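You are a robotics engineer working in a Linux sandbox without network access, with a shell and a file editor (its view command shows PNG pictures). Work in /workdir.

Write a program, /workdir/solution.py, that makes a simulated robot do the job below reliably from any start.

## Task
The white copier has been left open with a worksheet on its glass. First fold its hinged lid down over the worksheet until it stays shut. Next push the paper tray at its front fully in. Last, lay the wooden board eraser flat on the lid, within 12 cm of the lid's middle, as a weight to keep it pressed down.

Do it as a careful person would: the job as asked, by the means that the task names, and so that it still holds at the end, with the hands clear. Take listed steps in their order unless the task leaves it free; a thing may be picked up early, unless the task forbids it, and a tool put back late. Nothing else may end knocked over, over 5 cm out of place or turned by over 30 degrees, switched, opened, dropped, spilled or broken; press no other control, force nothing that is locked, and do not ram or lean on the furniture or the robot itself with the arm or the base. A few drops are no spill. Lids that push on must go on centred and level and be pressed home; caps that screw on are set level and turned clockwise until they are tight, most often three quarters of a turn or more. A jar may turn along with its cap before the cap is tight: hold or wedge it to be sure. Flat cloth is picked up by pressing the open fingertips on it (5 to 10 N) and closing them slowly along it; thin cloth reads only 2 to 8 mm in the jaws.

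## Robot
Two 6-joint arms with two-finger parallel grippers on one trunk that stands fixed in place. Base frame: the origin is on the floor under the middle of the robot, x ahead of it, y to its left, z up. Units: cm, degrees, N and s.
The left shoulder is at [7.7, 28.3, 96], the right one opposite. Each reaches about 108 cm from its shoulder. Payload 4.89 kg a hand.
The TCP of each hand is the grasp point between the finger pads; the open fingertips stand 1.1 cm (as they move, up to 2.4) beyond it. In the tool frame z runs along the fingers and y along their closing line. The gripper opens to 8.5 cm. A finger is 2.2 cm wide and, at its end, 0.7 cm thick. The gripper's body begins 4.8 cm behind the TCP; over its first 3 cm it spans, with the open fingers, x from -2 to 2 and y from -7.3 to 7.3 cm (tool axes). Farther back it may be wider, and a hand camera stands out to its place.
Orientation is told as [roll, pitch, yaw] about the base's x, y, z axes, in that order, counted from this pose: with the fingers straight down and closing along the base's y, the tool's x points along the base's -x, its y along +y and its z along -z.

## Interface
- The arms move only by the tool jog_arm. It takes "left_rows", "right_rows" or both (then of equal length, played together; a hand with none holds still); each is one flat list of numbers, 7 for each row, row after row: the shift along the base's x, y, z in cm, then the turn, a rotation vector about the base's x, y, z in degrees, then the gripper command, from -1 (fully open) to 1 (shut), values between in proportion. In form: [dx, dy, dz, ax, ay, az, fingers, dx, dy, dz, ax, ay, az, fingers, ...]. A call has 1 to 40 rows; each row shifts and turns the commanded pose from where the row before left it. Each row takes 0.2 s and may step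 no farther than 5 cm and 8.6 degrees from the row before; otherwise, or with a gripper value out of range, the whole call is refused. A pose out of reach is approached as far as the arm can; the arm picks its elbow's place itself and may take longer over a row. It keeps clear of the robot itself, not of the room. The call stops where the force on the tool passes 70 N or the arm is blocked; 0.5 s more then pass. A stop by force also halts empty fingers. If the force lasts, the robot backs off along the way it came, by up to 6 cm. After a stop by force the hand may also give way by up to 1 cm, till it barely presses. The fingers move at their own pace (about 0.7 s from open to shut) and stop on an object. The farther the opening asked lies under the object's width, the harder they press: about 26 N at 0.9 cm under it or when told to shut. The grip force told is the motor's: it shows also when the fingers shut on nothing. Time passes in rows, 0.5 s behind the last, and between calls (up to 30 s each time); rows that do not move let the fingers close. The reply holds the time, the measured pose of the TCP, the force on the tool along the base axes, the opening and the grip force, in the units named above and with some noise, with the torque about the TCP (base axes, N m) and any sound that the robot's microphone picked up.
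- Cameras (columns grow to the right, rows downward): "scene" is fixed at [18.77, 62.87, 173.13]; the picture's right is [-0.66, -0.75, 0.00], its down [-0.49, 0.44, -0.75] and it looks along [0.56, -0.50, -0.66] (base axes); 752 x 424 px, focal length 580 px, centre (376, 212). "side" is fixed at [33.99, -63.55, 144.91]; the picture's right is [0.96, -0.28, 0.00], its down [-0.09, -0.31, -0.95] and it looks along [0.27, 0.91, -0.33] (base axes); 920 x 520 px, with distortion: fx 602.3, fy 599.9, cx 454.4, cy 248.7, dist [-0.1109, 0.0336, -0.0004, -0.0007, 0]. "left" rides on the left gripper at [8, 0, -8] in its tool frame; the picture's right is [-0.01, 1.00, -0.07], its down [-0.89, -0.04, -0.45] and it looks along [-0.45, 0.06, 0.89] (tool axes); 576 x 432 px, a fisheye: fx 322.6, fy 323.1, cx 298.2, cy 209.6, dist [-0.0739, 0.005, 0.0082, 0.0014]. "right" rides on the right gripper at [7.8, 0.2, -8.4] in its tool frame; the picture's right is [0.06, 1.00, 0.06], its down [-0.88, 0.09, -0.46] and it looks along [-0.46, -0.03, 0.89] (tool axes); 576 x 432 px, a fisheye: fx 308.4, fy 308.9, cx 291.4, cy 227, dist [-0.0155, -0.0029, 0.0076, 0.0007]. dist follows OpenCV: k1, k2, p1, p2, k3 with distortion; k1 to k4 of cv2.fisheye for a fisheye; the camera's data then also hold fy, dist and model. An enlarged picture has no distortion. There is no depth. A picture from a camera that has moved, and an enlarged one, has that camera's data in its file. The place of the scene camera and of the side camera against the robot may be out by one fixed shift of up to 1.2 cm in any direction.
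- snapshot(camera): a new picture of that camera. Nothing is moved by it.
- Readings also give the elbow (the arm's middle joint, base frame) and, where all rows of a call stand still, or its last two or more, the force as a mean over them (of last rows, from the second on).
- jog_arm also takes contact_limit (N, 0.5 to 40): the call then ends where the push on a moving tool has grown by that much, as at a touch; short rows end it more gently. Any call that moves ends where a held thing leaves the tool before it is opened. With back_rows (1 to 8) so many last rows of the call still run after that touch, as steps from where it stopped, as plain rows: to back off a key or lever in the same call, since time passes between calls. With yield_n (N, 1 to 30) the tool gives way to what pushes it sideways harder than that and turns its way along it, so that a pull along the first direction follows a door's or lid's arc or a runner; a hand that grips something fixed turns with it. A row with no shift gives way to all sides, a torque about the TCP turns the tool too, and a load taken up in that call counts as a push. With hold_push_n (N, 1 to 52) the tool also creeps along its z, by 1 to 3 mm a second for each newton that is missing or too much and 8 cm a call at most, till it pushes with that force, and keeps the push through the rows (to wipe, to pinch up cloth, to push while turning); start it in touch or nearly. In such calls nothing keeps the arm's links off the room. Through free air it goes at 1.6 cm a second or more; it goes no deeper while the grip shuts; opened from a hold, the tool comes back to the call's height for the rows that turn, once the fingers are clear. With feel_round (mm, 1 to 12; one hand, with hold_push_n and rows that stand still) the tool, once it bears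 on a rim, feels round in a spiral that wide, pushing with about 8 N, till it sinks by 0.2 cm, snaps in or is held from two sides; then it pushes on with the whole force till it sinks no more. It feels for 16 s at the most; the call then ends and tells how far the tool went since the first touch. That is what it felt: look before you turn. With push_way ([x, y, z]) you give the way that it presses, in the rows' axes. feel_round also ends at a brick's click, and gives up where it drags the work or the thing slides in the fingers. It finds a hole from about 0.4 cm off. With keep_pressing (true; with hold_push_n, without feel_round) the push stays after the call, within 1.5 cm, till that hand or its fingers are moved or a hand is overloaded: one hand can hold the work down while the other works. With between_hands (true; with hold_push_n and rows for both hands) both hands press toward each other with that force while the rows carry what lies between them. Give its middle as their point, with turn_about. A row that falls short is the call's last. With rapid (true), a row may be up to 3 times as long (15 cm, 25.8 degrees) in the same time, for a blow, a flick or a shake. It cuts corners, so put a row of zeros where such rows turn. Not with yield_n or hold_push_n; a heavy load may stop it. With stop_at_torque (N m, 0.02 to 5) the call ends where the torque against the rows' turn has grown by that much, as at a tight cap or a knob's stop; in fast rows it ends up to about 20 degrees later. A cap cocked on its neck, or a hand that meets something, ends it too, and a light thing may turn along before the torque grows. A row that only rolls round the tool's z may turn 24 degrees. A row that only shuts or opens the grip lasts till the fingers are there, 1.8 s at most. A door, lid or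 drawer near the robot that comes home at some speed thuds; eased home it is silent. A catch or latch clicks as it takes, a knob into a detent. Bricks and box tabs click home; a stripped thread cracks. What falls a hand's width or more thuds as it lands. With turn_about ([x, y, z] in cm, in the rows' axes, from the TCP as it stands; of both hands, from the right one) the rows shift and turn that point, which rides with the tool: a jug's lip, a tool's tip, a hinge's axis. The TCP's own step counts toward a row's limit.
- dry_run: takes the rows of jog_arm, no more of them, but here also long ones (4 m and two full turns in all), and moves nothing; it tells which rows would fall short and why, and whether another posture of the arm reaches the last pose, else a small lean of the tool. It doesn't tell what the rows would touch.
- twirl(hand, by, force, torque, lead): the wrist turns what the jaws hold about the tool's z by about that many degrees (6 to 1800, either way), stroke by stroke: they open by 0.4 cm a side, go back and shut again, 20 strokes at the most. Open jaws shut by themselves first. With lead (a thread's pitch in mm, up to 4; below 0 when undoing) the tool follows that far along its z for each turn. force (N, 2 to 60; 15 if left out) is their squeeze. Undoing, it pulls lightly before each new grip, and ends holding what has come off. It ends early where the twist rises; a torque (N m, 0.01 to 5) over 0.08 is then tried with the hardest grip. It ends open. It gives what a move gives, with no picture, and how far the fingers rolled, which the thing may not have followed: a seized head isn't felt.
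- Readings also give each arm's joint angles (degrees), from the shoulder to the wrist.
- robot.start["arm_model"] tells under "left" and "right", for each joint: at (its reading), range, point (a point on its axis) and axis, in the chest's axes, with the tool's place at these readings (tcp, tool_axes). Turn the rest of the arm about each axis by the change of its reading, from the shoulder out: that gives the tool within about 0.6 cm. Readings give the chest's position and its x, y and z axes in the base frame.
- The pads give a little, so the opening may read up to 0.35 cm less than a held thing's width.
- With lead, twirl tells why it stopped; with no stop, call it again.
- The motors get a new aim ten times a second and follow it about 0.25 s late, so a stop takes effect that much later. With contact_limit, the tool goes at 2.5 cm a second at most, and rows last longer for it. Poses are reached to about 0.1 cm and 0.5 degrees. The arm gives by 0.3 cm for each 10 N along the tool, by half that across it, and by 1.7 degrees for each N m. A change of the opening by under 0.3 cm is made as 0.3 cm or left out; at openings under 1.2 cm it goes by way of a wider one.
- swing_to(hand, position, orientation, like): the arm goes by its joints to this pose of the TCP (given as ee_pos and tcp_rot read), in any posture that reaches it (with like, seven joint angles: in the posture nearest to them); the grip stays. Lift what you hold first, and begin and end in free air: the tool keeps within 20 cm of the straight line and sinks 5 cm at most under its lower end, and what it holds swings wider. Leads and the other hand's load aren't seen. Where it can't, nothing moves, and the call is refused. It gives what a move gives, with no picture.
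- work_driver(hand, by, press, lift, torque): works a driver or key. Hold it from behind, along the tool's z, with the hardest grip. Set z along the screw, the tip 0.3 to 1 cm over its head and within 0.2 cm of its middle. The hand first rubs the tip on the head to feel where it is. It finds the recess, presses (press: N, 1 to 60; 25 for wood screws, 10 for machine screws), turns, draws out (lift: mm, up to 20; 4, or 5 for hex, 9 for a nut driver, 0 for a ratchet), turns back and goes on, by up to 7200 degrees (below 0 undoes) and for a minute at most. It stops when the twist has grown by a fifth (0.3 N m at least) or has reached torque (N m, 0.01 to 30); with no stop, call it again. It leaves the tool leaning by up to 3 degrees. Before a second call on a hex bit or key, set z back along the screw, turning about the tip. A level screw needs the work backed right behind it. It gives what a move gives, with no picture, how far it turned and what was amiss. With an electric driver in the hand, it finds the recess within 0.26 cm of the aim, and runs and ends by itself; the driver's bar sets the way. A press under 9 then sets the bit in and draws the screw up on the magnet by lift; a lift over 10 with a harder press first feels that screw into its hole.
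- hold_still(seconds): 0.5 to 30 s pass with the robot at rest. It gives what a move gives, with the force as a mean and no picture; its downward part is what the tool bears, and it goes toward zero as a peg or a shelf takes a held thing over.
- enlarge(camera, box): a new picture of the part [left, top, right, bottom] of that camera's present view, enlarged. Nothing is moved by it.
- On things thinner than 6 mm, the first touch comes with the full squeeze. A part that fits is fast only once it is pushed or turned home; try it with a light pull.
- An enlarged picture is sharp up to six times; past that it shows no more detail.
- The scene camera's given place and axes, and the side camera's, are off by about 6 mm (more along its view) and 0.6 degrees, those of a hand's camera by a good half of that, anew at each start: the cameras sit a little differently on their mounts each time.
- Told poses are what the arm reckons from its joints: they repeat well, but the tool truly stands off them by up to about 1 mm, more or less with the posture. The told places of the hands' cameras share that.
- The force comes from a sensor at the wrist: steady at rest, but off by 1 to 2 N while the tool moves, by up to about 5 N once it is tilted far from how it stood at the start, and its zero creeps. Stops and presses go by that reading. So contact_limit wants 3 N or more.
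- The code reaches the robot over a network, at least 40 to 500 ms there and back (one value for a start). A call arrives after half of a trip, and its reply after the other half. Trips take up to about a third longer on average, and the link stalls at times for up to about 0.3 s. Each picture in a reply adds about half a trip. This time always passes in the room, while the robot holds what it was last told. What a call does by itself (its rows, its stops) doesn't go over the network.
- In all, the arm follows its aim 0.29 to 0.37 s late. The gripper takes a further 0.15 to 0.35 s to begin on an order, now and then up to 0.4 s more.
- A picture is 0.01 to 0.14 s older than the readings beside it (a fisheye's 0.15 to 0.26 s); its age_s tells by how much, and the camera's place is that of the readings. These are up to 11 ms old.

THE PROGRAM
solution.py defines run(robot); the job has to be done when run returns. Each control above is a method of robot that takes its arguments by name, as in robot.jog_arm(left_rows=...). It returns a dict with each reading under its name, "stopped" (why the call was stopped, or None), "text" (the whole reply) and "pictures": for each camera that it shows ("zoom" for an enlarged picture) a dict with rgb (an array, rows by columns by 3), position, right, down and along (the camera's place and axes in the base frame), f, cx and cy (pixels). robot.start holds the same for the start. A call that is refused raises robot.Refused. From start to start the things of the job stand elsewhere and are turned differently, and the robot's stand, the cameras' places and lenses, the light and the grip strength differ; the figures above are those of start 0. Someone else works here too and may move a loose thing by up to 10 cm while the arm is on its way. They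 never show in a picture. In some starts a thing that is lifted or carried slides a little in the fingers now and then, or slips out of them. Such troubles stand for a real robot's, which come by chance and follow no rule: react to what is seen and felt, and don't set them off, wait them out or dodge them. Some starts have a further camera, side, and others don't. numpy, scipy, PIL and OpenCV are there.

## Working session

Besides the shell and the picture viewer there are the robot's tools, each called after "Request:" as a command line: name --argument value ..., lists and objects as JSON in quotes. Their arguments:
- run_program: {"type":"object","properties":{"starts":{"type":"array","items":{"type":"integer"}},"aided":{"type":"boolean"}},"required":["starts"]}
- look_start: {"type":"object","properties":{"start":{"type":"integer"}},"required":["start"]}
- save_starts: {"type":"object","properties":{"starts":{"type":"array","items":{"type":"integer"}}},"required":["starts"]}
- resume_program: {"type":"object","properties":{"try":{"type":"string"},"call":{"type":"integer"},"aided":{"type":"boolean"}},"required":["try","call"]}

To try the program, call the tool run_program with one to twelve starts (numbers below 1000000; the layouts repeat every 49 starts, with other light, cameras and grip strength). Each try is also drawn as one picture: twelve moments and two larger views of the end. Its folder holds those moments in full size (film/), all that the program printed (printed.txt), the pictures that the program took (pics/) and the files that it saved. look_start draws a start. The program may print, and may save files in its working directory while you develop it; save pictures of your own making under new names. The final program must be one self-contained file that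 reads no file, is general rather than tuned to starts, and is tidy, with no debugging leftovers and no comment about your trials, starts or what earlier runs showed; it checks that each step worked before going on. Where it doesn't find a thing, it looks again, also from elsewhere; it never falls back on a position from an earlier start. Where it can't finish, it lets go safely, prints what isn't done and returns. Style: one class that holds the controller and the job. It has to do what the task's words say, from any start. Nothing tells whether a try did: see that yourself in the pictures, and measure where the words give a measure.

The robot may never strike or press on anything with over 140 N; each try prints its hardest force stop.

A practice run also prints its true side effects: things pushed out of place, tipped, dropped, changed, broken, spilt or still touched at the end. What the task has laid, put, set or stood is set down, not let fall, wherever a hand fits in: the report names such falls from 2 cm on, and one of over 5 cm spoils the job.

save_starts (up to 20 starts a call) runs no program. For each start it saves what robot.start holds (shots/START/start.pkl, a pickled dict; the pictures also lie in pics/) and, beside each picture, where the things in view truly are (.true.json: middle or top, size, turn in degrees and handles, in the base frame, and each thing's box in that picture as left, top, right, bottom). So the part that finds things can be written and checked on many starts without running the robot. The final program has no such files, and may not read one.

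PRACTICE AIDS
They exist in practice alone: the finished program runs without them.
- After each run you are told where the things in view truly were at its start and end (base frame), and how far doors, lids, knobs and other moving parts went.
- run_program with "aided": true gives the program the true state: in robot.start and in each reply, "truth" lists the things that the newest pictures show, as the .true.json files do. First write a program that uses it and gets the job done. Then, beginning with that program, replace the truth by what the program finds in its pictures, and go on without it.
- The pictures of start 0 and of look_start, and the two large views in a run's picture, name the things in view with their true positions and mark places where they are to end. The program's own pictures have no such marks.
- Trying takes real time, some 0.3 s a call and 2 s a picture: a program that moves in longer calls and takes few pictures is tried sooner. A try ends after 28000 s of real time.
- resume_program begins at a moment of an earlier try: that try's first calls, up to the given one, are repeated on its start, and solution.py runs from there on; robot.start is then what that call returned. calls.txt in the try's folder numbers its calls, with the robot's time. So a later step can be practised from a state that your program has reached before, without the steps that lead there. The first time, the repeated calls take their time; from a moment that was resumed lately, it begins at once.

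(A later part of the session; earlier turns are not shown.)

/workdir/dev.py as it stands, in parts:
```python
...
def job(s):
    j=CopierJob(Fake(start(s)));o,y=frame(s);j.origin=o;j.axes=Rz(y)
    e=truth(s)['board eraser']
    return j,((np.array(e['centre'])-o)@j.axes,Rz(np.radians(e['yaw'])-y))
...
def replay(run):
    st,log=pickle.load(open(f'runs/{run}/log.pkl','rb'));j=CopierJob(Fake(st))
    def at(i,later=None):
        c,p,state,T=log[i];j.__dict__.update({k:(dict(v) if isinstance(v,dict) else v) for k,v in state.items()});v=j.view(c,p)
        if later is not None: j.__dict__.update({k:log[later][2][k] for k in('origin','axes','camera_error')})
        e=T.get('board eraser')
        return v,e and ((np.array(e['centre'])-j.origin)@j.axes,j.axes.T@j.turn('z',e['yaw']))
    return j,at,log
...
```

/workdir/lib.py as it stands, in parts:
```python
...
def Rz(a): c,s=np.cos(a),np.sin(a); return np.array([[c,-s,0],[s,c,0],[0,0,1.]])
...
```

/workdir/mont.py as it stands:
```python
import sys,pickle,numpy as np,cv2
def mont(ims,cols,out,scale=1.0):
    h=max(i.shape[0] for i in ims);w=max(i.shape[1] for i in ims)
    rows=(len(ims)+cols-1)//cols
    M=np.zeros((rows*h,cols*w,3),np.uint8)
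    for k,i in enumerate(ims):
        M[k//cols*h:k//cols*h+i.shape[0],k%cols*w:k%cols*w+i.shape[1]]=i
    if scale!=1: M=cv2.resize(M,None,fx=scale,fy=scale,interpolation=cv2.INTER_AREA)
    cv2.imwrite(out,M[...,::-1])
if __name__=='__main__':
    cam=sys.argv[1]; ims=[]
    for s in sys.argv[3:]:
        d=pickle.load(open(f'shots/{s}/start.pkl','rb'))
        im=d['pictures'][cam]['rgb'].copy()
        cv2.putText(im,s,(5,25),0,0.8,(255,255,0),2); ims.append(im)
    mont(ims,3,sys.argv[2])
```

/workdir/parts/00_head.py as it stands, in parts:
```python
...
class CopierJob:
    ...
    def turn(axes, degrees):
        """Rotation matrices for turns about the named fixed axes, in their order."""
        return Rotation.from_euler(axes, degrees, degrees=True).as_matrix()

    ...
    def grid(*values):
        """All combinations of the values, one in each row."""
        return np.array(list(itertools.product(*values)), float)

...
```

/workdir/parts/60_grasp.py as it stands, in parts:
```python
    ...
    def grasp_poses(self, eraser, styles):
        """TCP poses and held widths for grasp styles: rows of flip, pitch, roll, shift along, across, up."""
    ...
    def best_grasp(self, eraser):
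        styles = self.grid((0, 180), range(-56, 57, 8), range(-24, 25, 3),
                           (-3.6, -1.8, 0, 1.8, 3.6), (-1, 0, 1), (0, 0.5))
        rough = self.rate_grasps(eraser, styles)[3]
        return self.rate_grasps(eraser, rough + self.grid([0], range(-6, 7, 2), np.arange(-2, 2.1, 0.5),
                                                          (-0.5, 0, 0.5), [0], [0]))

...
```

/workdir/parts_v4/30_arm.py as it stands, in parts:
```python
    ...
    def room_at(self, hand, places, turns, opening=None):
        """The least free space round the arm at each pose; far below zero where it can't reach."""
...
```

Request:
run_program --starts '[79,81,72,103,107,108,110,118,120,122,128,130]'

```text
start 79: the program ran to its end; ended at 268 s after 97 calls; force stops 0; side effects: none; picture: runs/036_start79/film.png
truly, at the start (base frame, cm): copier lid middle [92.6, -16.1, 102.9], turned to 48.3 degrees (shut 0.0, open 80.0); copier paper tray middle [73.3, -13.2, 81.6], slid to 10.0 (shut 0.0, open 22.0); board eraser middle [88.5, -39.1, 82.3], turned 13.0 degrees
truly, at the end (base frame, cm): copier lid middle [88.5, -16.4, 91.9], turned to -0.0 degrees (shut 0.0, open 80.0); copier paper tray middle [83.2, -12.5, 81.6], slid to 0.0 (shut 0.0, open 22.0); board eraser middle [88.4, -16.2, 94.5], turned 95.0 degrees
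truly, parts that move: copier lid turns from 0 (shut) to 80 (open) degrees: 48.3 at the start, -0 to 48.3 on the way, -0 at the end; copier paper tray slides from 0 (shut) to 220 (open) mm: 100 at the start, -0 to 100 on the way, 0 at the end; copier power key slides from 0 (shut) to 3 (open) mm: -0 at the start, -0 to -0 on the way, -0 at the end; copier copy key slides from 0 (shut) to 3 (open) mm: -0 at the start, -0 to -0 on the way, -0 at the end

start 81: the program ran to its end; ended at 222 s after 86 calls; force stops 0; side effects: none; picture: runs/036_start81/film.png
truly, at the start (base frame, cm): copier lid middle [105.2, -25.6, 103.5], turned to 55.2 degrees (shut 0.0, open 80.0); copier paper tray middle [85.7, -19.8, 81.0], slid to 9.5 (shut 0.0, open 22.0); board eraser middle [98.7, -49.2, 81.7], turned 2.0 degrees
truly, at the end (base frame, cm): copier lid middle [99.8, -25.2, 91.3], turned to -0.0 degrees (shut 0.0, open 80.0); copier paper tray middle [95.2, -20.6, 81.0], slid to 0.0 (shut 0.0, open 22.0); board eraser middle [99.9, -25.0, 93.9], turned 2.0 degrees
truly, parts that move: copier lid turns from 0 (shut) to 80 (open) degrees: 55.2 at the start, -0 to 55.2 on the way, -0 at the end; copier paper tray slides from 0 (shut) to 220 (open) mm: 95 at the start, -0 to 95 on the way, 0 at the end; copier power key slides from 0 (shut) to 3 (open) mm: -0 at the start, -0 to -0 on the way, -0 at the end; copier copy key slides from 0 (shut) to 3 (open) mm: -0 at the start, -0 to -0 on the way, -0 at the end

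start 72: the program ran to its end; ended at 199 s after 78 calls; force stops 0; side effects: none; picture: runs/036_start72/film.png
truly, at the start (base frame, cm): copier lid middle [92.8, -20.6, 103.2], turned to 51.9 degrees (shut 0.0, open 80.0); copier paper tray middle [73.9, -16.9, 81.2], slid to 9.05 (shut 0.0, open 22.0); board eraser middle [87.3, -47.3, 81.9], turned 7.0 degrees
truly, at the end (base frame, cm): copier lid middle [88.0, -20.7, 91.5], turned to -0.0 degrees (shut 0.0, open 80.0); copier paper tray middle [83.0, -16.7, 81.2], slid to 0.0 (shut 0.0, open 22.0); board eraser middle [87.8, -20.5, 94.1], turned 7.0 degrees
truly, parts that move: copier lid turns from 0 (shut) to 80 (open) degrees: 51.9 at the start, -0 to 51.9 on the way, -0 at the end; copier paper tray slides from 0 (shut) to 220 (open) mm: 90.5 at the start, -0 to 90.5 on the way, 0 at the end; copier power key slides from 0 (shut) to 3 (open) mm: -0 at the start, -0 to -0 on the way, -0 at the end; copier copy key slides from 0 (shut) to 3 (open) mm: -0 at the start, -0 to -0 on the way, -0 at the end

start 103: the program ran to its end; ended at 216 s after 85 calls; force stops 0; side effects: none; picture: runs/036_start103/film.png
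truly, at the start (base frame, cm): copier lid middle [92.7, -18.6, 103.2], turned to 55.7 degrees (shut 0.0, open 80.0); copier paper tray middle [72.5, -15.7, 80.6], slid to 9.51 (shut 0.0, open 22.0); board eraser middle [91.5, -43.6, 81.3], turned 2.0 degrees
truly, at the end (base frame, cm): copier lid middle [87.2, -19.0, 90.9], turned to -0.0 degrees (shut 0.0, open 80.0); copier paper tray middle [82.0, -15.1, 80.6], slid to 0.0 (shut 0.0, open 22.0); board eraser middle [87.3, -19.2, 93.5], turned 22.0 degrees
truly, parts that move: copier lid turns from 0 (shut) to 80 (open) degrees: 55.7 at the start, -0 to 55.7 on the way, -0 at the end; copier paper tray slides from 0 (shut) to 220 (open) mm: 95.1 at the start, -0 to 95.1 on the way, 0 at the end; copier copy key slides from 0 (shut) to 3 (open) mm: -0 at the start, -0 to -0 on the way, -0 at the end; copier power key slides from 0 (shut) to 3 (open) mm: -0 at the start, -0 to -0 on the way, -0 at the end

start 107: the program ran to its end; ended at 232 s after 87 calls; force stops 0; side effects: none; picture: runs/036_start107/film.png
truly, at the start (base frame, cm): copier lid middle [92.2, 5.7, 102.0], turned to 47.8 degrees (shut 0.0, open 80.0); copier paper tray middle [71.4, 7.7, 80.8], slid to 11.47 (shut 0.0, open 22.0); board eraser middle [94.4, -21.8, 81.5], turned 7.0 degrees
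truly, at the end (base frame, cm): copier lid middle [88.2, 5.2, 91.1], turned to -0.0 degrees (shut 0.0, open 80.0); copier paper tray middle [82.8, 8.9, 80.8], slid to 0.0 (shut 0.0, open 22.0); board eraser middle [88.1, 5.5, 93.7], turned 8.0 degrees
truly, parts that move: copier lid turns from 0 (shut) to 80 (open) degrees: 47.8 at the start, -0 to 47.8 on the way, -0 at the end; copier paper tray slides from 0 (shut) to 220 (open) mm: 114.7 at the start, -0 to 114.7 on the way, 0 at the end; copier power key slides from 0 (shut) to 3 (open) mm: -0 at the start, -0 to -0 on the way, -0 at the end; copier copy key slides from 0 (shut) to 3 (open) mm: -0 at the start, -0 to -0 on the way, -0 at the end

start 108: the program ran to its end; ended at 209 s after 85 calls; force stops 0; side effects: none; picture: runs/036_start108/film.png
truly, at the start (base frame, cm): copier lid middle [97.2, -26.9, 103.8], turned to 55.7 degrees (shut 0.0, open 80.0); copier paper tray middle [78.1, -21.3, 81.2], slid to 8.97 (shut 0.0, open 22.0); board eraser middle [92.4, -52.0, 81.9], turned 173.0 degrees
truly, at the end (base frame, cm): copier lid middle [91.7, -26.5, 91.5], turned to -0.0 degrees (shut 0.0, open 80.0); copier paper tray middle [87.0, -21.9, 81.2], slid to 0.0 (shut 0.0, open 22.0); board eraser middle [91.5, -26.4, 94.1], turned -166.0 degrees
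truly, parts that move: copier lid turns from 0 (shut) to 80 (open) degrees: 55.7 at the start, -0 to 55.7 on the way, -0 at the end; copier paper tray slides from 0 (shut) to 220 (open) mm: 89.7 at the start, -0 to 89.7 on the way, 0 at the end; copier power key slides from 0 (shut) to 3 (open) mm: -0 at the start, -0 to -0 on the way, -0 at the end; copier copy key slides from 0 (shut) to 3 (open) mm: -0 at the start, -0 to -0 on the way, -0 at the end

start 110: the program ran to its end; ended at 205 s after 84 calls; force stops 0; side effects: none; picture: runs/036_start110/film.png
truly, at the start (base frame, cm): copier lid middle [81.1, 29.6, 103.8], turned to 52.1 degrees (shut 0.0, open 80.0); copier paper tray middle [62.7, 18.0, 81.8], slid to 11.64 (shut 0.0, open 22.0); board eraser middle [92.0, 9.5, 82.5], turned 50.0 degrees
truly, at the end (base frame, cm): copier lid middle [77.6, 26.3, 92.1], turned to -0.0 degrees (shut 0.0, open 80.0); copier paper tray middle [71.1, 26.0, 81.8], slid to 0.0 (shut 0.0, open 22.0); board eraser middle [77.6, 26.8, 94.7], turned 48.0 degrees
truly, parts that move: copier lid turns from 0 (shut) to 80 (open) degrees: 52.1 at the start, -0 to 52.1 on the way, -0 at the end; copier paper tray slides from 0 (shut) to 220 (open) mm: 116.4 at the start, -0 to 116.4 on the way, 0 at the end; copier power key slides from 0 (shut) to 3 (open) mm: -0 at the start, -0 to -0 on the way, -0 at the end; copier copy key slides from 0 (shut) to 3 (open) mm: -0 at the start, -0 to -0 on the way, -0 at the end

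start 118: the program ran to its end; ended at 727 s after 283 calls; force stops 0; side effects: board eraser on the floor; board eraser was dropped, not set down; picture: runs/036_start118/film.png
truly, at the start (base frame, cm): copier lid middle [95.4, -16.5, 102.4], turned to 53.9 degrees (shut 0.0, open 80.0); copier paper tray middle [76.9, -12.4, 80.1], slid to 8.38 (shut 0.0, open 22.0); board eraser middle [87.9, -40.1, 80.8], turned 167.0 degrees
truly, at the end (base frame, cm): 
truly, parts that move: copier lid turns from 0 (shut) to 80 (open) degrees: 53.9 at the start, -0 to 53.9 on the way, -0 at the end; copier paper tray slides from 0 (shut) to 220 (open) mm: 83.8 at the start, -0 to 83.8 on the way, 0 at the end; copier power key slides from 0 (shut) to 3 (open) mm: -0 at the start, -0 to -0 on the way, -0 at the end; copier copy key slides from 0 (shut) to 3 (open) mm: -0 at the start, -0 to -0 on the way, -0 at the end

start 120: the program ran to its end; ended at 218 s after 83 calls; force stops 0; side effects: none; picture: runs/036_start120/film.png
truly, at the start (base frame, cm): copier lid middle [72.5, -32.0, 102.9], turned to 47.6 degrees (shut 0.0, open 80.0); copier paper tray middle [55.3, -26.5, 81.7], slid to 8.6 (shut 0.0, open 22.0); board eraser middle [68.1, -55.1, 82.4], turned -12.0 degrees; framed tulip picture middle [55.9, -68.3, 134.4], turned 176.0 degrees
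truly, at the end (base frame, cm): copier lid middle [68.5, -31.7, 92.0], turned to -0.0 degrees (shut 0.0, open 80.0); copier paper tray middle [63.9, -27.1, 81.7], slid to 0.0 (shut 0.0, open 22.0); board eraser middle [68.4, -31.3, 94.6], turned -22.0 degrees; framed tulip picture middle [55.9, -68.3, 134.4], turned 176.0 degrees
truly, parts that move: copier lid turns from 0 (shut) to 80 (open) degrees: 47.6 at the start, -0 to 47.6 on the way, -0 at the end; copier paper tray slides from 0 (shut) to 220 (open) mm: 86 at the start, -0 to 86 on the way, 0 at the end; copier power key slides from 0 (shut) to 3 (open) mm: -0 at the start, -0 to -0 on the way, -0 at the end; copier copy key slides from 0 (shut) to 3 (open) mm: -0 at the start, -0 to -0 on the way, -0 at the end

start 122: the program ran to its end; ended at 228 s after 95 calls; force stops 0; side effects: none; picture: runs/036_start122/film.png
truly, at the start (base frame, cm): copier lid middle [92.9, -1.1, 102.9], turned to 47.8 degrees (shut 0.0, open 80.0); copier paper tray middle [73.1, 2.9, 81.7], slid to 10.78 (shut 0.0, open 22.0); board eraser middle [85.5, -25.5, 82.4], turned 44.0 degrees
truly, at the end (base frame, cm): copier lid middle [88.9, -1.1, 92.0], turned to -0.0 degrees (shut 0.0, open 80.0); copier paper tray middle [83.9, 3.0, 81.7], slid to 0.0 (shut 0.0, open 22.0); board eraser middle [88.8, -0.9, 94.6], turned 45.0 degrees
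truly, parts that move: copier lid turns from 0 (shut) to 80 (open) degrees: 47.8 at the start, -0 to 47.8 on the way, -0 at the end; copier paper tray slides from 0 (shut) to 220 (open) mm: 107.8 at the start, -0 to 107.8 on the way, 0 at the end; copier copy key slides from 0 (shut) to 3 (open) mm: -0 at the start, -0 to -0 on the way, -0 at the end; copier power key slides from 0 (shut) to 3 (open) mm: -0 at the start, -0 to -0 on the way, -0 at the end

start 128: the program ran to its end; ended at 220 s after 80 calls; force stops 0; side effects: none; picture: runs/036_start128/film.png
truly, at the start (base frame, cm): copier lid middle [92.6, -16.1, 102.9], turned to 48.3 degrees (shut 0.0, open 80.0); copier paper tray middle [73.3, -13.2, 81.6], slid to 10.0 (shut 0.0, open 22.0); board eraser middle [88.5, -39.1, 82.3], turned 13.0 degrees
truly, at the end (base frame, cm): copier lid middle [88.5, -16.4, 91.9], turned to -0.0 degrees (shut 0.0, open 80.0); copier paper tray middle [83.2, -12.5, 81.6], slid to 0.0 (shut 0.0, open 22.0); board eraser middle [88.3, -16.1, 94.5], turned 12.0 degrees
truly, parts that move: copier lid turns from 0 (shut) to 80 (open) degrees: 48.3 at the start, -0 to 48.3 on the way, -0 at the end; copier paper tray slides from 0 (shut) to 220 (open) mm: 100 at the start, -0 to 100 on the way, 0 at the end; copier power key slides from 0 (shut) to 3 (open) mm: -0 at the start, -0 to -0 on the way, -0 at the end; copier copy key slides from 0 (shut) to 3 (open) mm: -0 at the start, -0 to -0 on the way, -0 at the end

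start 130: the program ran to its end; ended at 237 s after 95 calls; force stops 0; side effects: none; picture: runs/036_start130/film.png
truly, at the start (base frame, cm): copier lid middle [105.2, -25.6, 103.5], turned to 55.2 degrees (shut 0.0, open 80.0); copier paper tray middle [85.7, -19.8, 81.0], slid to 9.5 (shut 0.0, open 22.0); board eraser middle [98.7, -49.2, 81.7], turned 2.0 degrees
truly, at the end (base frame, cm): copier lid middle [99.8, -25.2, 91.3], turned to -0.0 degrees (shut 0.0, open 80.0); copier paper tray middle [95.2, -20.6, 81.0], slid to 0.0 (shut 0.0, open 22.0); board eraser middle [100.0, -24.9, 93.9], turned 2.0 degrees
truly, parts that move: copier lid turns from 0 (shut) to 80 (open) degrees: 55.2 at the start, -0 to 55.2 on the way, -0 at the end; copier paper tray slides from 0 (shut) to 220 (open) mm: 95 at the start, -0 to 95 on the way, 0 at the end; copier power key slides from 0 (shut) to 3 (open) mm: -0 at the start, -0 to -0 on the way, -0 at the end; copier copy key slides from 0 (shut) to 3 (open) mm: -0 at the start, -0 to -0 on the way, -0 at the end
```

```bash
cd /workdir && python odd.py 036 | cut -c1-220
```

```text
103 d2 p1 s1 short 0.14 -0.34 cop 0.91 0.87 grasp -0.87/-0.21 0.21/0.55 0.68/1.53 F 1 L9 T7 S0 D16 P2 L2 W0
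107 d2 p1 s2 short -0.00 -0.24 cop 0.91 0.88 grasp -2.58/-0.79 -0.46/0.57 1.22/1.85 F 1 L16 T4 S2 D16 L2 W1
108 d2 p1 s1 short 0.06 -0.35 cop 0.90 0.85 grasp -0.67/-0.06 -0.85/-0.18 0.50/1.11 F 2 L3 T2 S1 D17 P2 L2 W0
110 d1 p1 s2 short 0.08 -0.06 cop 0.89 0.84 grasp -1.57/-0.33 0.62/1.01 F 1 L5 T5 S4 D17 L3 W1
118 d2 p5 s34 short 0.07 0.10 cop 0.88 0.82 grasp -1.70/-0.54 -0.98/-0.09 0.37/1.28 0.04/0.59 0.31/1.46 -0.61/0.82 -0.56/0.85 -6.62/-3.31 -3.31/-1.31 F 1 L21 T4 S3 D17 P2 L2 
      LAY 191.9 r 33 [-29.97 -28.73 -1.84] F [ 0.8 -1.4 1.3] op 2.03 gap 2.11 12 stopped in row 6 (right hand): the held thing left the tool; the comma 
      ERASER None  
      ERASER None  
      ERASER None  
      ERASER None  
      ERASER None  
      ERASER None  
      ERASER None  
      ERASER None  
      ERASER None  
      ERASER None  
      TROUBLE RuntimeError('the eraser is not to be seen') 
      ERASER None  
      ERASER None  
      ERASER None  
      ERASER None  
      ERASER None  
      ERASER None  
      ERASER None  
      ERASER None  
      ERASER None  
      ERASER None  
      ERASER None  
      ERASER None  
      ERASER None  
      ERASER None  
      TROUBLE RuntimeError('no hand fits in beside the eraser') 
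      ERASER None  
      ERASER None  
      ERASER None  
      ERASER None  
      ERASER None  
      ERASER None  
      ERASER None  
      TROUBLE RuntimeError('no hand fits in beside the eraser') 
      Not done: lay the eraser on the lid (no hand fits in beside the eraser).
120 d1 p2 s1 short 0.15 -0.71 cop 0.86 0.84 grasp -0.87/-0.08 0.66/0.98 0.95/1.10 F 1 L15 T5 S1 D1 P2 L2 W1
122 d2 p1 s2 short -0.11 0.02 cop 0.92 0.89 grasp -1.61/-0.41 0.14/1.97 0.56/1.84 F 1 L19 T3 S6 D15 L2 W1
128 d2 p1 s1 short 0.01 -0.18 cop 0.88 0.84 grasp -2.27/-1.06 -1.51/-0.41 0.54/1.30 F 1 L19 T3 S1 D16 P3 L1 W1
130 d2 p1 s2 short -0.10 -0.03 cop 0.87 0.86 grasp -1.88/-0.78 -1.65/-0.68 0.20/1.03 F 1 L19 T2 S1 D16 P1 L2 W1 
      ERASER None 
72 d2 p1 s1 short -0.13 -0.21 cop 0.92 0.89 grasp 0.20/0.57 -0.48/0.14 0.45/1.14 F 1 L17 T5 S1 D17 P3 L3 W1
79 d3 p1 s1 short -0.06 -0.28 cop 0.86 0.81 grasp -2.27/-0.94 -2.28/-1.06 -0.96/0.13 1.23/1.81 F 1 L19 T3 S2 D18 P3 L2 W1
81 d2 p1 s1 short -0.03 -0.09 cop 0.90 0.88 grasp -1.85/-0.72 -1.54/-0.56 0.21/1.00 F 1 L18 T6 S1 D17 P2 L3 W1
```

```bash
cd /workdir && awk '/^GRASP merit 0.37/{p=1} p' runs/036_start118/printed.txt | grep -v "plan " | sed 's/  */ /g;s/ tilt 0//' | cut -c1-150 | head -90
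```

```text
GRASP merit 0.37 room 1.28 right [180. 62. 1. 4.1 1. 0. ] 8.5 0.2s
PICK
 154.3 r 4 [-19.07 -31.11 -4.01] F [-0. -0.2 -0.4] op 8.51 gap 1.57 
 162.9 r 18 [-17.19 -26.63 6.1 ] F [ 0.1 -1.1 -0.3] op 8.51 gap 3.02 15
 168.3 r 22 [-43.49 -17.47 31.09] F [ 0.4 -1.7 1.4] op 8.51 gap 6.98 
 173.5 r 21 [-30.68 -29.43 1.29] F [ 0.8 -1.7 1.6] op 8.51 gap 2.50 
 177.2 r 8 [-29.53 -28.95 -5. ] F [ 0.4 -1.4 1.3] op 8.51 gap 1.32 15
 view 22 right
ERASER [-23.43 -29.7 -10.5 ] -16 
 178.7 r 1 [-29.45 -28.92 -5.03] F [ 0.9 -1.5 0.9] op 8.51 gap 1.28 7
 181.9 r 12 [-29.47 -29.06 -9.47] F [ 0.9 -1.2 1.5] op 8.51 gap 1.27 7
 184.9 r 9 [-29.48 -29.04 -9.46] F [ 1.1 -1.2 1.7] op 4.72 gap 1.27 
 186.6 r 4 [-29.48 -29.04 -9.46] F [ 0.7 -1.3 1.5] op 4.72 gap 1.27 
 189.2 r 9 [-29.46 -29.03 -5.09] F [ 1.1 -1.7 0.1] op 4.67 gap 1.52 15
LAY
 view 23 right
HELD [-1.91 0. 5.78] [-1.91 0. 5.78] [-23.69 -30.69 -6.07] -16 
 191.9 r 33 [-29.97 -28.73 -1.84] F [ 0.8 -1.4 1.3] op 2.03 gap 2.11 12 stopped in row 6 (right hand): the held thing left the tool; the comma
SURVEY right [-16. -23.5 -8.8]
 194.1 r 2 [-30.17 -27.72 -0.01] F [ 0.9 -1.6 1.4] op 0.0 gap 2.81 15
 202.1 r 35 [-21.81 -18.29 13.54] F [ 0.5 -0.5 0.5] op 0.0 gap 6.26 
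 view 24 right
COPIER share 0.83 [104.61 -12.18 91.21] 0.70 0.5s
ERASER None 
SURVEY left [-16. -23.5 -8.8]
 208.3 r 18 [-60.3 -22.24 31.85] F [ 0.4 -0.8 -0.4] op 0.0 gap 6.98 
 215.7 l 32 [-26.79 -16.38 10.91] F [1.6 0.6 1.4] op 8.51 gap 6.98 
 view 25 left
 224.7 l 38 [-28.31 -17.55 10.35] F [1.9 0.5 0.6] op 8.51 gap 6.83 
 view 26 left
COPIER share 0.83 [104.59 -12.14 91.22] 0.68 0.6s
ERASER [-12.85 -32.35 -9.9 ] 0 tilt 90 
GRASP merit 0.04 room 0.59 right [ 0. 0. -18. -0.5 0. 0. ] 7.5 0.2s
PICK
 237.9 l 28 [-83.06 24.88 44.1 ] F [-0.1 0.2 0.1] op 8.51 gap 6.98 
 240.3 r 4 [-60.25 -22.3 31.83] F [-0.2 -0.1 0.1] op 7.52 gap 6.98 
 246.6 r 25 [-11.83 -25.54 6.97] F [ 0.1 -0.3 0.3] op 7.52 gap 3.39 
 252.2 r 17 [-13.32 -30.13 -2.81] F [ 0.1 -0.4 0.2] op 7.52 gap 0.55 15
 view 27 right
ERASER None 
SURVEY right [-16. -23.5 -8.8]
 258.7 r 16 [-11.75 -26.27 6.48] F [-0.1 -1. 0.1] op 7.52 gap 3.15 15
 264.5 r 24 [-17.51 -19.34 14.61] F [ 0.2 -0.5 0.6] op 7.52 gap 5.04 
 view 28 right
COPIER share 0.83 [104.59 -12.14 91.22] 0.68 0.6s
ERASER None 
SURVEY left [-16. -23.5 -8.8]
 271.6 r 21 [-67.69 -15.62 44.09] F [ 0.4 -0. -0.2] op 7.52 gap 6.98 
 280.1 l 36 [-26.64 -16.37 10.86] F [1.1 0.6 0.7] op 8.51 gap 6.98 
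 view 29 left
COPIER share 0.83 [104.6 -12.14 91.22] 0.66 0.6s
ERASER None 
SURVEY right [-20. -25.5 -8.8]
 288.1 l 27 [-83.18 24.87 44.07] F [ 0.4 -0.2 0.4] op 8.51 gap 6.98 
 293.2 r 19 [-25.81 -20.27 13.52] F [ 0.3 -0.4 1.1] op 7.52 gap 5.36 
 view 30 right
COPIER share 0.84 [104.58 -12.14 91.22] 0.67 0.6s
ERASER None 
SURVEY left [-20. -25.5 -8.8]
 299.8 r 19 [-67.71 -15.66 44.1 ] F [ 0.5 -0.3 0.6] op 7.52 gap 6.98 
 306.5 l 27 [-30.82 -18.32 10.92] F [1.9 1.3 1.1] op 8.51 gap 6.98 
 view 31 left
COPIER share 0.84 [104.58 -12.14 91.22] 0.66 0.6s
ERASER None 
SURVEY right [-14.4 -4. 1. ]
 314.6 l 27 [-83.14 24.8 44. ] F [0.3 0.1 0.2] op 8.51 gap 6.98 
 322.5 r 34 [-22.4 -5.26 23.28] F [-0.1 -1. 1.4] op 7.52 gap 6.98 
 view 32 right
COPIER share 0.84 [104.57 -12.17 91.19] 0.64 0.7s
ERASER None 
SURVEY left [-14.4 -4. 1. ]
 328.9 r 19 [-70.51 -10.43 44.15] F [ 0.2 -0.5 0.4] op 7.52 gap 6.98 
 334.8 l 23 [-25.2 0.19 21.39] F [1.5 0.3 1.1] op 8.51 gap 6.98 
 view 33 left
COPIER share 0.85 [104.59 -12.18 91.19] 0.60 0.7s
ERASER None 
SURVEY right [-14.4 32. 0. ]
 341.9 l 22 [-78.17 27.79 44.19] F [0.3 0.1 0.2] op 8.51 gap 6.98 
 347.4 r 22 [-23.69 23.2 19.98] F [-0.2 -0.3 1. ] op 7.52 gap 6.98 
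 view 34 right
COPIER share 0.85 [104.59 -12.18 91.2 ] 0.59 0.8s
ERASER None 
SURVEY left [-14.4 32. 0. ]
 354.5 r 22 [-74.02 -5.88 44.12] F [-0. -0.5 -0.3] op 7.52 gap 6.98 
 359.7 l 21 [-21.83 29.19 22.13] F [ 1.1 -0.6 1.7] op 8.51 gap 6.98 
 view 35 left
COPIER share 0.85 [104.59 -12.18 91.2 ] 0.58 0.7s
ERASER None 
TROUBLE RuntimeError('the eraser is not to be seen')
SURVEY right [-16. -23.5 -8.8]
```

```bash
cd /workdir && cat > t.py <<'EOF'
from dev import *
from mont import mont
j,at,log=replay('036_start118')
mont([log[i][1]['rgb'] for i in (22,23,24,26)],2,'v/a.png')
EOF
python t.py; grep -E "^(GRASP|ERASER \[|PICK|DRAG)" runs/036_start118/printed.txt | sed 's/  */ /g' | tail -16; echo; for d in runs/025_* runs/034_* runs/035_* runs/036_*; do awk -v d=$(basename $d) '/^GRASP/{g=$0} /^LAY/{print d, g; } /left the tool/{print d, "   ^^^ LOST", g}' $d/printed.txt; done | sed 's/  */ /g;s/GRASP merit//;s/_start/ /' | cut -c1-100
```

```text
ERASER [-12.85 -32.35 -9.9 ] 0 tilt 90 
GRASP merit 0.04 room 0.59 right [ 0. 0. -18. -0.5 0. 0. ] 7.5 0.2s
PICK
ERASER [-19.09 -36.73 -10.5 ] 23 tilt 0 
GRASP merit 0.31 room 1.46 right [ 0. 28. -23. 1.3 0. 0. ] 7.0 0.3s
PICK
ERASER [-11.76 -35.59 -10.5 ] -0 tilt 0 
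GRASP merit -0.61 room 0.82 right [ 0. -4. -24.5 -0.5 1. 0. ] 8.5 0.2s
PICK
ERASER [-15.62 -35.51 -10.5 ] 0 tilt 0 
GRASP merit -0.56 room 0.85 right [ 0. -2. -24.5 0. 1. 0. ] 8.5 0.2s
PICK
ERASER [-21.04 46.49 -9.9 ] 0 tilt 90 
GRASP merit -6.62 room -3.31 left [ 0. -62. 0. -4.1 1. 0. ] 8.5 0.2s
ERASER [-28.84 27.49 -10.5 ] -90 tilt 0 
GRASP merit -3.31 room -1.31 right [ 0. -10. -11. -4.1 1. 0. ] 8.5 0.5s

025 49  1.45 room 2.28 left [ 0. -10. -7. -0.5 0. 0. ] 6.5 0.3s
025 50  1.47 room 2.15 right [ 0. 4. -1. -1.3 0. 0. ] 6.5 0.4s
025 52  1.48 room 2.22 left [ 0. -20. 0. -0.5 0. 0. ] 6.5 0.3s
025 53  0.94 room 1.28 right [ 0. 10. 2. -2.3 1. 0. ] 8.5 0.3s
025 55  1.48 room 2.35 left [180. 6. 0. -1.3 0. 0. ] 6.5 0.3s
025 56  1.43 room 2.18 right [ 0. 8. -3.5 -1.8 0. 0. ] 6.5 0.4s
025 58 ^^^ LOST  1.31 room 2.18 left [ 0. -32. -8.5 -1.3 0. 0. ] 6.5 0.2s
025 58  1.31 room 2.18 left [ 0. -32. -8.5 -1.3 0. 0. ] 6.5 0.2s
025 58  1.31 room 2.19 left [ 0. -32. -8.5 -1.3 0. 0. ] 6.5 0.2s
025 60  0.80 room 1.07 right [ 0. -38. 9. -2.3 0. 0. ] 6.5 0.4s
025 64  0.92 room 1.56 right [180. 14. -3.5 -3.1 1. 0. ] 8.5 0.3s
025 64 ^^^ LOST  0.92 room 1.56 right [180. 14. -3.5 -3.1 1. 0. ] 8.5 0.3s
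025 64  1.13 room 1.39 right [ 0. 12. -7.5 -1.3 0. 0. ] 6.5 0.3s
025 65  0.63 room 1.05 right [ 0. 30. 5.5 -3.1 1. 0. ] 8.5 0.3s
025 67  0.98 room 1.02 right [ 0. -18. -7.5 -1.3 0. 0. ] 6.5 0.2s
025 73  0.51 room 1.84 left [ 0. -20. -23. -0.5 0. 0. ] 7.0 0.4s
034 68  0.62 room 0.98 right [ 0. -46. 0. -3.6 0. 0. ] 6.5 0.3s
034 74  1.30 room 2.20 right [ 0. 14. 2.5 -3.1 0. 0. ] 6.5 0.4s
034 75  0.91 room 1.10 right [ 0. -18. 0. -3.1 0. 0. ] 6.5 0.4s
034 76  1.03 room 1.39 right [ 0. 22. -9.5 -1.8 0. 0. ] 6.5 0.3s
034 77  1.24 room 2.18 left [ 0. -2. -14.5 -1.3 0. 0. ] 7.0 0.3s
034 78  1.05 room 1.43 right [ 0. -6. -11. -1.8 0. 0. ] 6.5 0.3s
034 79  0.29 room 0.59 right [ 0. -14. -11. 0.5 0. 0. ] 6.5 0.2s
034 80  1.24 room 1.60 right [ 0. -26. -2. 0. 0. 0.] 6.5 0.4s
034 81  0.26 room 1.00 right [ 0. -32. -18. -4.1 0. 0. ] 7.0 0.3s
034 82  1.15 room 1.44 right [ 0. -24. -4.5 -1.3 0. 0. ] 6.5 0.2s
034 83  1.26 room 1.67 right [ 0. -8. -6. -1.3 0. 0. ] 6.5 0.4s
034 84  0.89 room 1.27 left [ 0. -38. 10. -1.8 0. 0. ] 6.5 0.2s
035 10  0.48 room 0.99 right [ 0. -50. -10.5 -3.6 0. 0. ] 6.5 0.3s
035 12  0.92 room 1.61 left [ 0. -44. 4.5 -3.1 0. 0. ] 6.5 0.4s
035 22  0.44 room 0.79 right [180. 32. 0. -2.3 1. 0. ] 8.5 0.3s
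035 23  0.53 room 1.08 right [ 0. -12. -16.5 -3.6 0. 0. ] 7.0 0.3s
035 24 ^^^ LOST  -0.15 room 2.00 left [ 0. 8. -24. -3.6 1. 0. ] 8.5 0.4s
035 24 ^^^ LOST  -0.15 room 2.00 left [ 0. 8. -24. -3.6 1. 0. ] 8.5 0.4s
035 24  -0.38 room 0.48 right [ 0. 32. -14. -4.1 0. 0. ] 7.0 0.4s
035 32  0.59 room 0.87 right [ 0. 16. -14. -1.8 0. 0. ] 7.0 0.3s
035 5  0.17 room 0.51 right [180. 20. 8.5 -1.3 0. 0. ] 6.5 0.2s
035 9  0.99 room 1.38 left [ 0. -34. 9.5 -1.3 0. 0. ] 6.5 0.4s
036 103  0.68 room 1.53 right [ 0. 48. 7. 4.1 0. 0. ] 6.5 0.3s
036 107  1.22 room 1.85 left [ 0. -34. -6. -1.3 0. 0. ] 6.5 0.2s
036 108  0.50 room 1.11 right [ 0. 50. 8. 4.1 0. 0. ] 6.5 0.3s
036 110  0.62 room 1.01 left [ 0. -42. 0.5 -3.1 -1. 0. ] 8.5 0.3s
036 118  0.37 room 1.28 right [180. 62. 1. 4.1 1. 0. ] 8.5 0.2s
036 118 ^^^ LOST  0.37 room 1.28 right [180. 62. 1. 4.1 1. 0. ] 8.5 0.2s
036 120  0.95 room 1.10 right [ 0. 24. 0. -0.5 1. 0. ] 8.5 0.4s
036 122  0.56 room 1.84 left [ 0. -16. -22.5 -1.3 0. 0. ] 7.0 0.4s
036 128  0.54 room 1.30 right [ 0. -28. -15. -4.1 0. 0. ] 7.0 0.4s
036 130  0.20 room 1.03 right [ 0. -28. -19.5 -4.1 0. 0. ] 7.0 0.3s
036 72  0.45 room 1.14 right [ 0. -42. -13.5 -4.1 0. 0. ] 7.0 0.3s
036 79  1.23 room 1.81 right [ 0. 22. -6.5 -1.8 0. 0. ] 6.5 0.3s
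036 81  0.21 room 1.00 right [ 0. -30. -19. -4.1 0. 0. ] 7.0 0.3s
```

View /workdir/v/a.png

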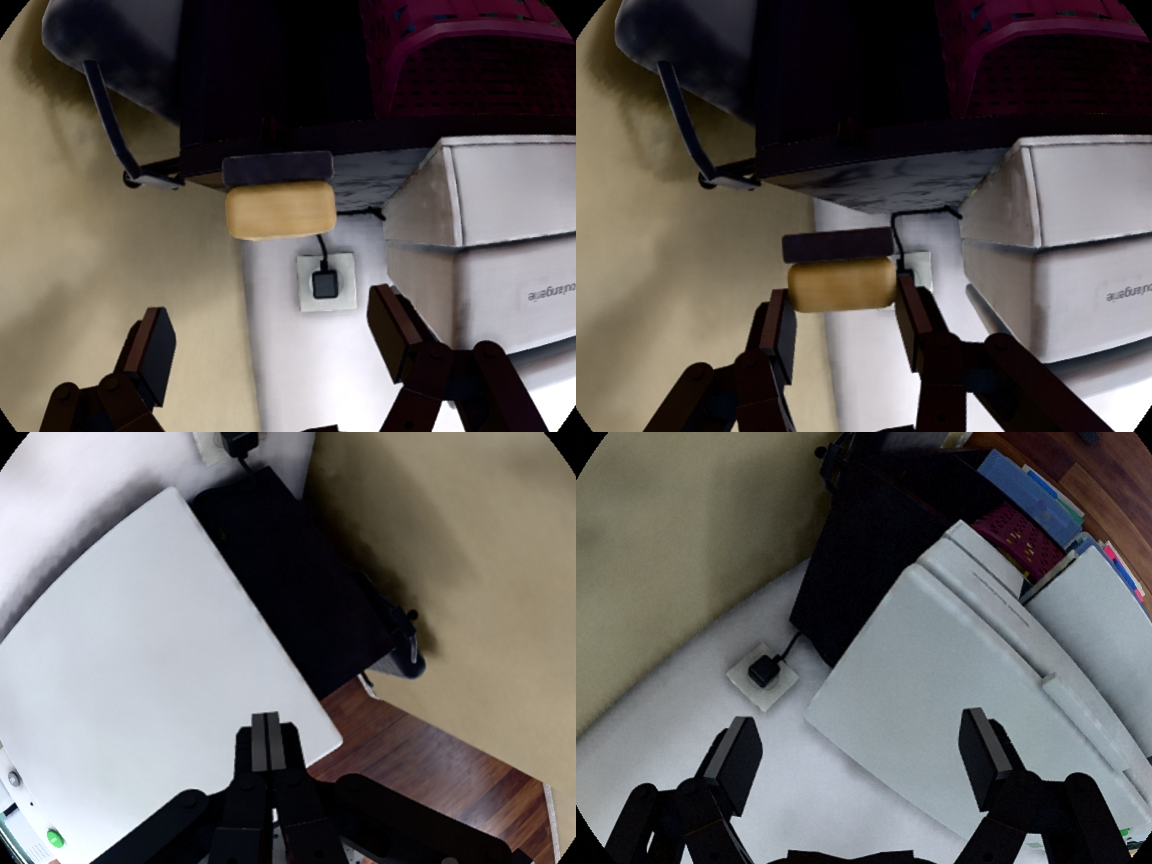

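```bash
cd /workdir && export OMP_NUM_THREADS=1 && cat > g13.py <<'EOF'
from dev import *
import re
from multiprocessing import Pool
def one(l):
    s=int(l.split('/')[0]);x,y,a=map(float,re.findall(r'\((\S+) (\S+) (\S+)\) m',l)[-1])
    j,_=job(s);j.lid_angle=0;E=(np.array([x,y,-10.5]),Rz(np.radians(a)));m,r,h,st,op=j.best_grasp(E)
    (p,),(R,),(sp,)=j.grasp_poses(E,st[None]);j.opening[h]=sp;j.held[h]=((E[0]-p)@R,R.T@E[1])
    grip=p+1.2*R[:,2];ins=lambda q:(q[...,:2]-(-27,-33.7))
    if min(ins(grip).min(),ins(E[0]).min())>4: return ''
    o='%d (%.1f %.1f %.0f) %s %s grip in %s:'%(s,x,y,a,h[0],st[1:4].round().astype(int),ins(grip).round(1))
    for turnfree in (0,1):
      o+=' |'
      for dz in (1,2.5,4.5,7):
        C=j.grid(np.arange(0,9),np.arange(-2,3.1,.5),[dz],*([range(-30,31,10),range(-20,21,10),range(-8,9,4)] if turnfree else [[0]]*3))
        S=j.turn('zyx',C[:,3:]);g=grip+C[:,:3];P=g+S@(p-grip);mid=g+S@(E[0]-grip)
        room=j.room_at(h,P,S@R);sc=np.minimum(ins(g).min(1),ins(mid).min(1));sc[room<.7]=-9;o+=' %.1f'%sc.max()
    return o+'\n'
with Pool(2) as p:
    for o in p.imap(one,[l for l in open('v/sim.txt') if '/0 ' in l]): print(o,end='',flush=True)
EOF
timeout 560 python g13.py | sed 's/  */ /g'
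```

```text
1 (-20.6 -29.0 56) r [ 0 -7 -1] grip in [5.7 3.6]: | 4.1 4.1 4.1 4.1 | 5.1 5.1 5.6 6.1
4 (-14.2 -28.9 -43) r [-14 -2 3] grip in [14.9 2.8]: | 3.8 3.8 3.8 3.8 | 4.3 4.3 4.8 4.8
5 (-23.2 -28.8 1) r [-46 -11 -4] grip in [-1. 4.9]: | 2.0 2.0 2.0 3.0 | 3.4 3.4 3.4 4.9
7 (-14.6 -29.2 73) r [ 8 -3 -2] grip in [11.9 2.9]: | 3.9 3.9 3.9 3.9 | 4.9 4.9 4.9 4.9
8 (-17.9 -28.8 87) r [16 2 -2] grip in [9. 2.9]: | 2.9 3.4 3.4 3.4 | 3.9 3.9 3.9 3.9
9 (-21.0 -31.2 -1) l [-34 -6 -1] grip in [4.2 2.5]: | 3.5 3.5 4.0 5.0 | 5.5 5.5 5.5 5.5
10 (-23.5 -28.8 5) r [-32 -14 -4] grip in [-1.1 4.6]: | -0.1 -0.1 0.9 4.6 | 3.1 3.1 3.8 5.1
11 (-20.6 -26.9 12) r [-36 9 -3] grip in [2.8 6. ]: | 6.5 6.5 6.5 7.0 | 7.0 7.0 7.0 7.5
13 (-17.9 -29.9 78) r [16 0 -2] grip in [8.8 2.3]: | 2.8 3.3 3.8 3.8 | 3.8 4.3 4.3 4.3
15 (-21.7 -28.1 -32) r [-16 4 3] grip in [7.2 3.3]: | 4.3 4.3 4.3 4.3 | 4.8 4.8 5.8 6.3
16 (-11.5 -30.0 -27) r [-32 -5 3] grip in [17.4 1.6]: | 2.1 2.1 2.1 3.1 | 2.6 2.6 3.6 4.6
17 (-16.6 -29.9 -32) r [-22 -8 4] grip in [13.2 2.1]: | 2.1 2.1 2.6 4.6 | 2.6 3.1 3.6 5.1
18 (-22.0 -31.0 16) r [-14 -11 0] grip in [4.8 2.7]: | 3.7 3.7 4.2 5.2 | 5.7 5.7 5.7 5.7
19 (-18.3 -30.3 11) r [-20 -6 -1] grip in [7.1 3.1]: | 4.1 4.1 5.1 5.6 | 6.1 6.1 6.1 6.1
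20 (-23.5 -29.8 -14) r [-58 -5 -4] grip in [-1.5 4.1]: | 1.5 1.5 1.5 2.5 | 2.5 2.5 2.5 4.6
21 (-11.3 -29.7 89) r [ 10 -19 -2] grip in [15.5 2.4]: | 3.9 3.9 3.9 3.9 | 3.9 3.9 3.9 3.9
22 (-14.8 -28.8 -7) r [-26 0 1] grip in [12.9 3.8]: | -9.0 -9.0 4.8 5.3 | 4.3 4.3 5.3 5.8
23 (-23.4 -28.6 3) r [-38 -11 -4] grip in [-1.1 4.9]: | 0.9 0.9 0.9 4.9 | 2.9 2.9 3.5 5.4
24 (-23.4 -28.7 41) l [-18 -20 -2] grip in [0.9 4.2]: | 1.9 1.9 1.9 0.9 | 5.2 5.2 5.2 5.2
25 (-12.1 -29.6 -72) r [-14 -4 3] grip in [15.8 1.4]: | 2.4 2.4 2.4 2.4 | 3.9 3.9 3.9 3.9
27 (-20.1 -28.9 -36) r [-24 8 3] grip in [9.1 3.2]: | 4.2 4.2 4.7 4.7 | 4.2 4.2 4.7 6.2
28 (-13.9 -30.9 39) l [ 0 -14 -1] grip in [12.1 2. ]: | 4.0 4.0 4.5 5.0 | 5.0 5.0 5.0 5.0
29 (-17.9 -28.9 38) r [ -6 -11 -2] grip in [7.6 3.6]: | 4.6 4.6 5.1 5.1 | 4.6 4.6 5.6 5.6
30 (-23.6 -28.5 6) r [-34 -13 -4] grip in [-0.7 4.9]: | 0.3 0.3 0.3 4.9 | 3.3 3.3 3.9 5.4
31 (-19.6 -29.9 6) r [-26 -2 0] grip in [7. 3.8]: | 4.3 4.8 5.3 5.8 | 6.8 6.8 6.8 6.8
32 (-23.7 -28.5 10) r [-26 -19 -4] grip in [-1.2 4.6]: | 0.8 0.8 0.8 4.6 | 2.8 2.8 3.6 5.1
33 (-16.2 -30.3 4) r [-22 -5 -1] grip in [9.1 3.3]: | 3.8 3.8 4.8 5.8 | 5.3 5.3 5.8 6.3
```

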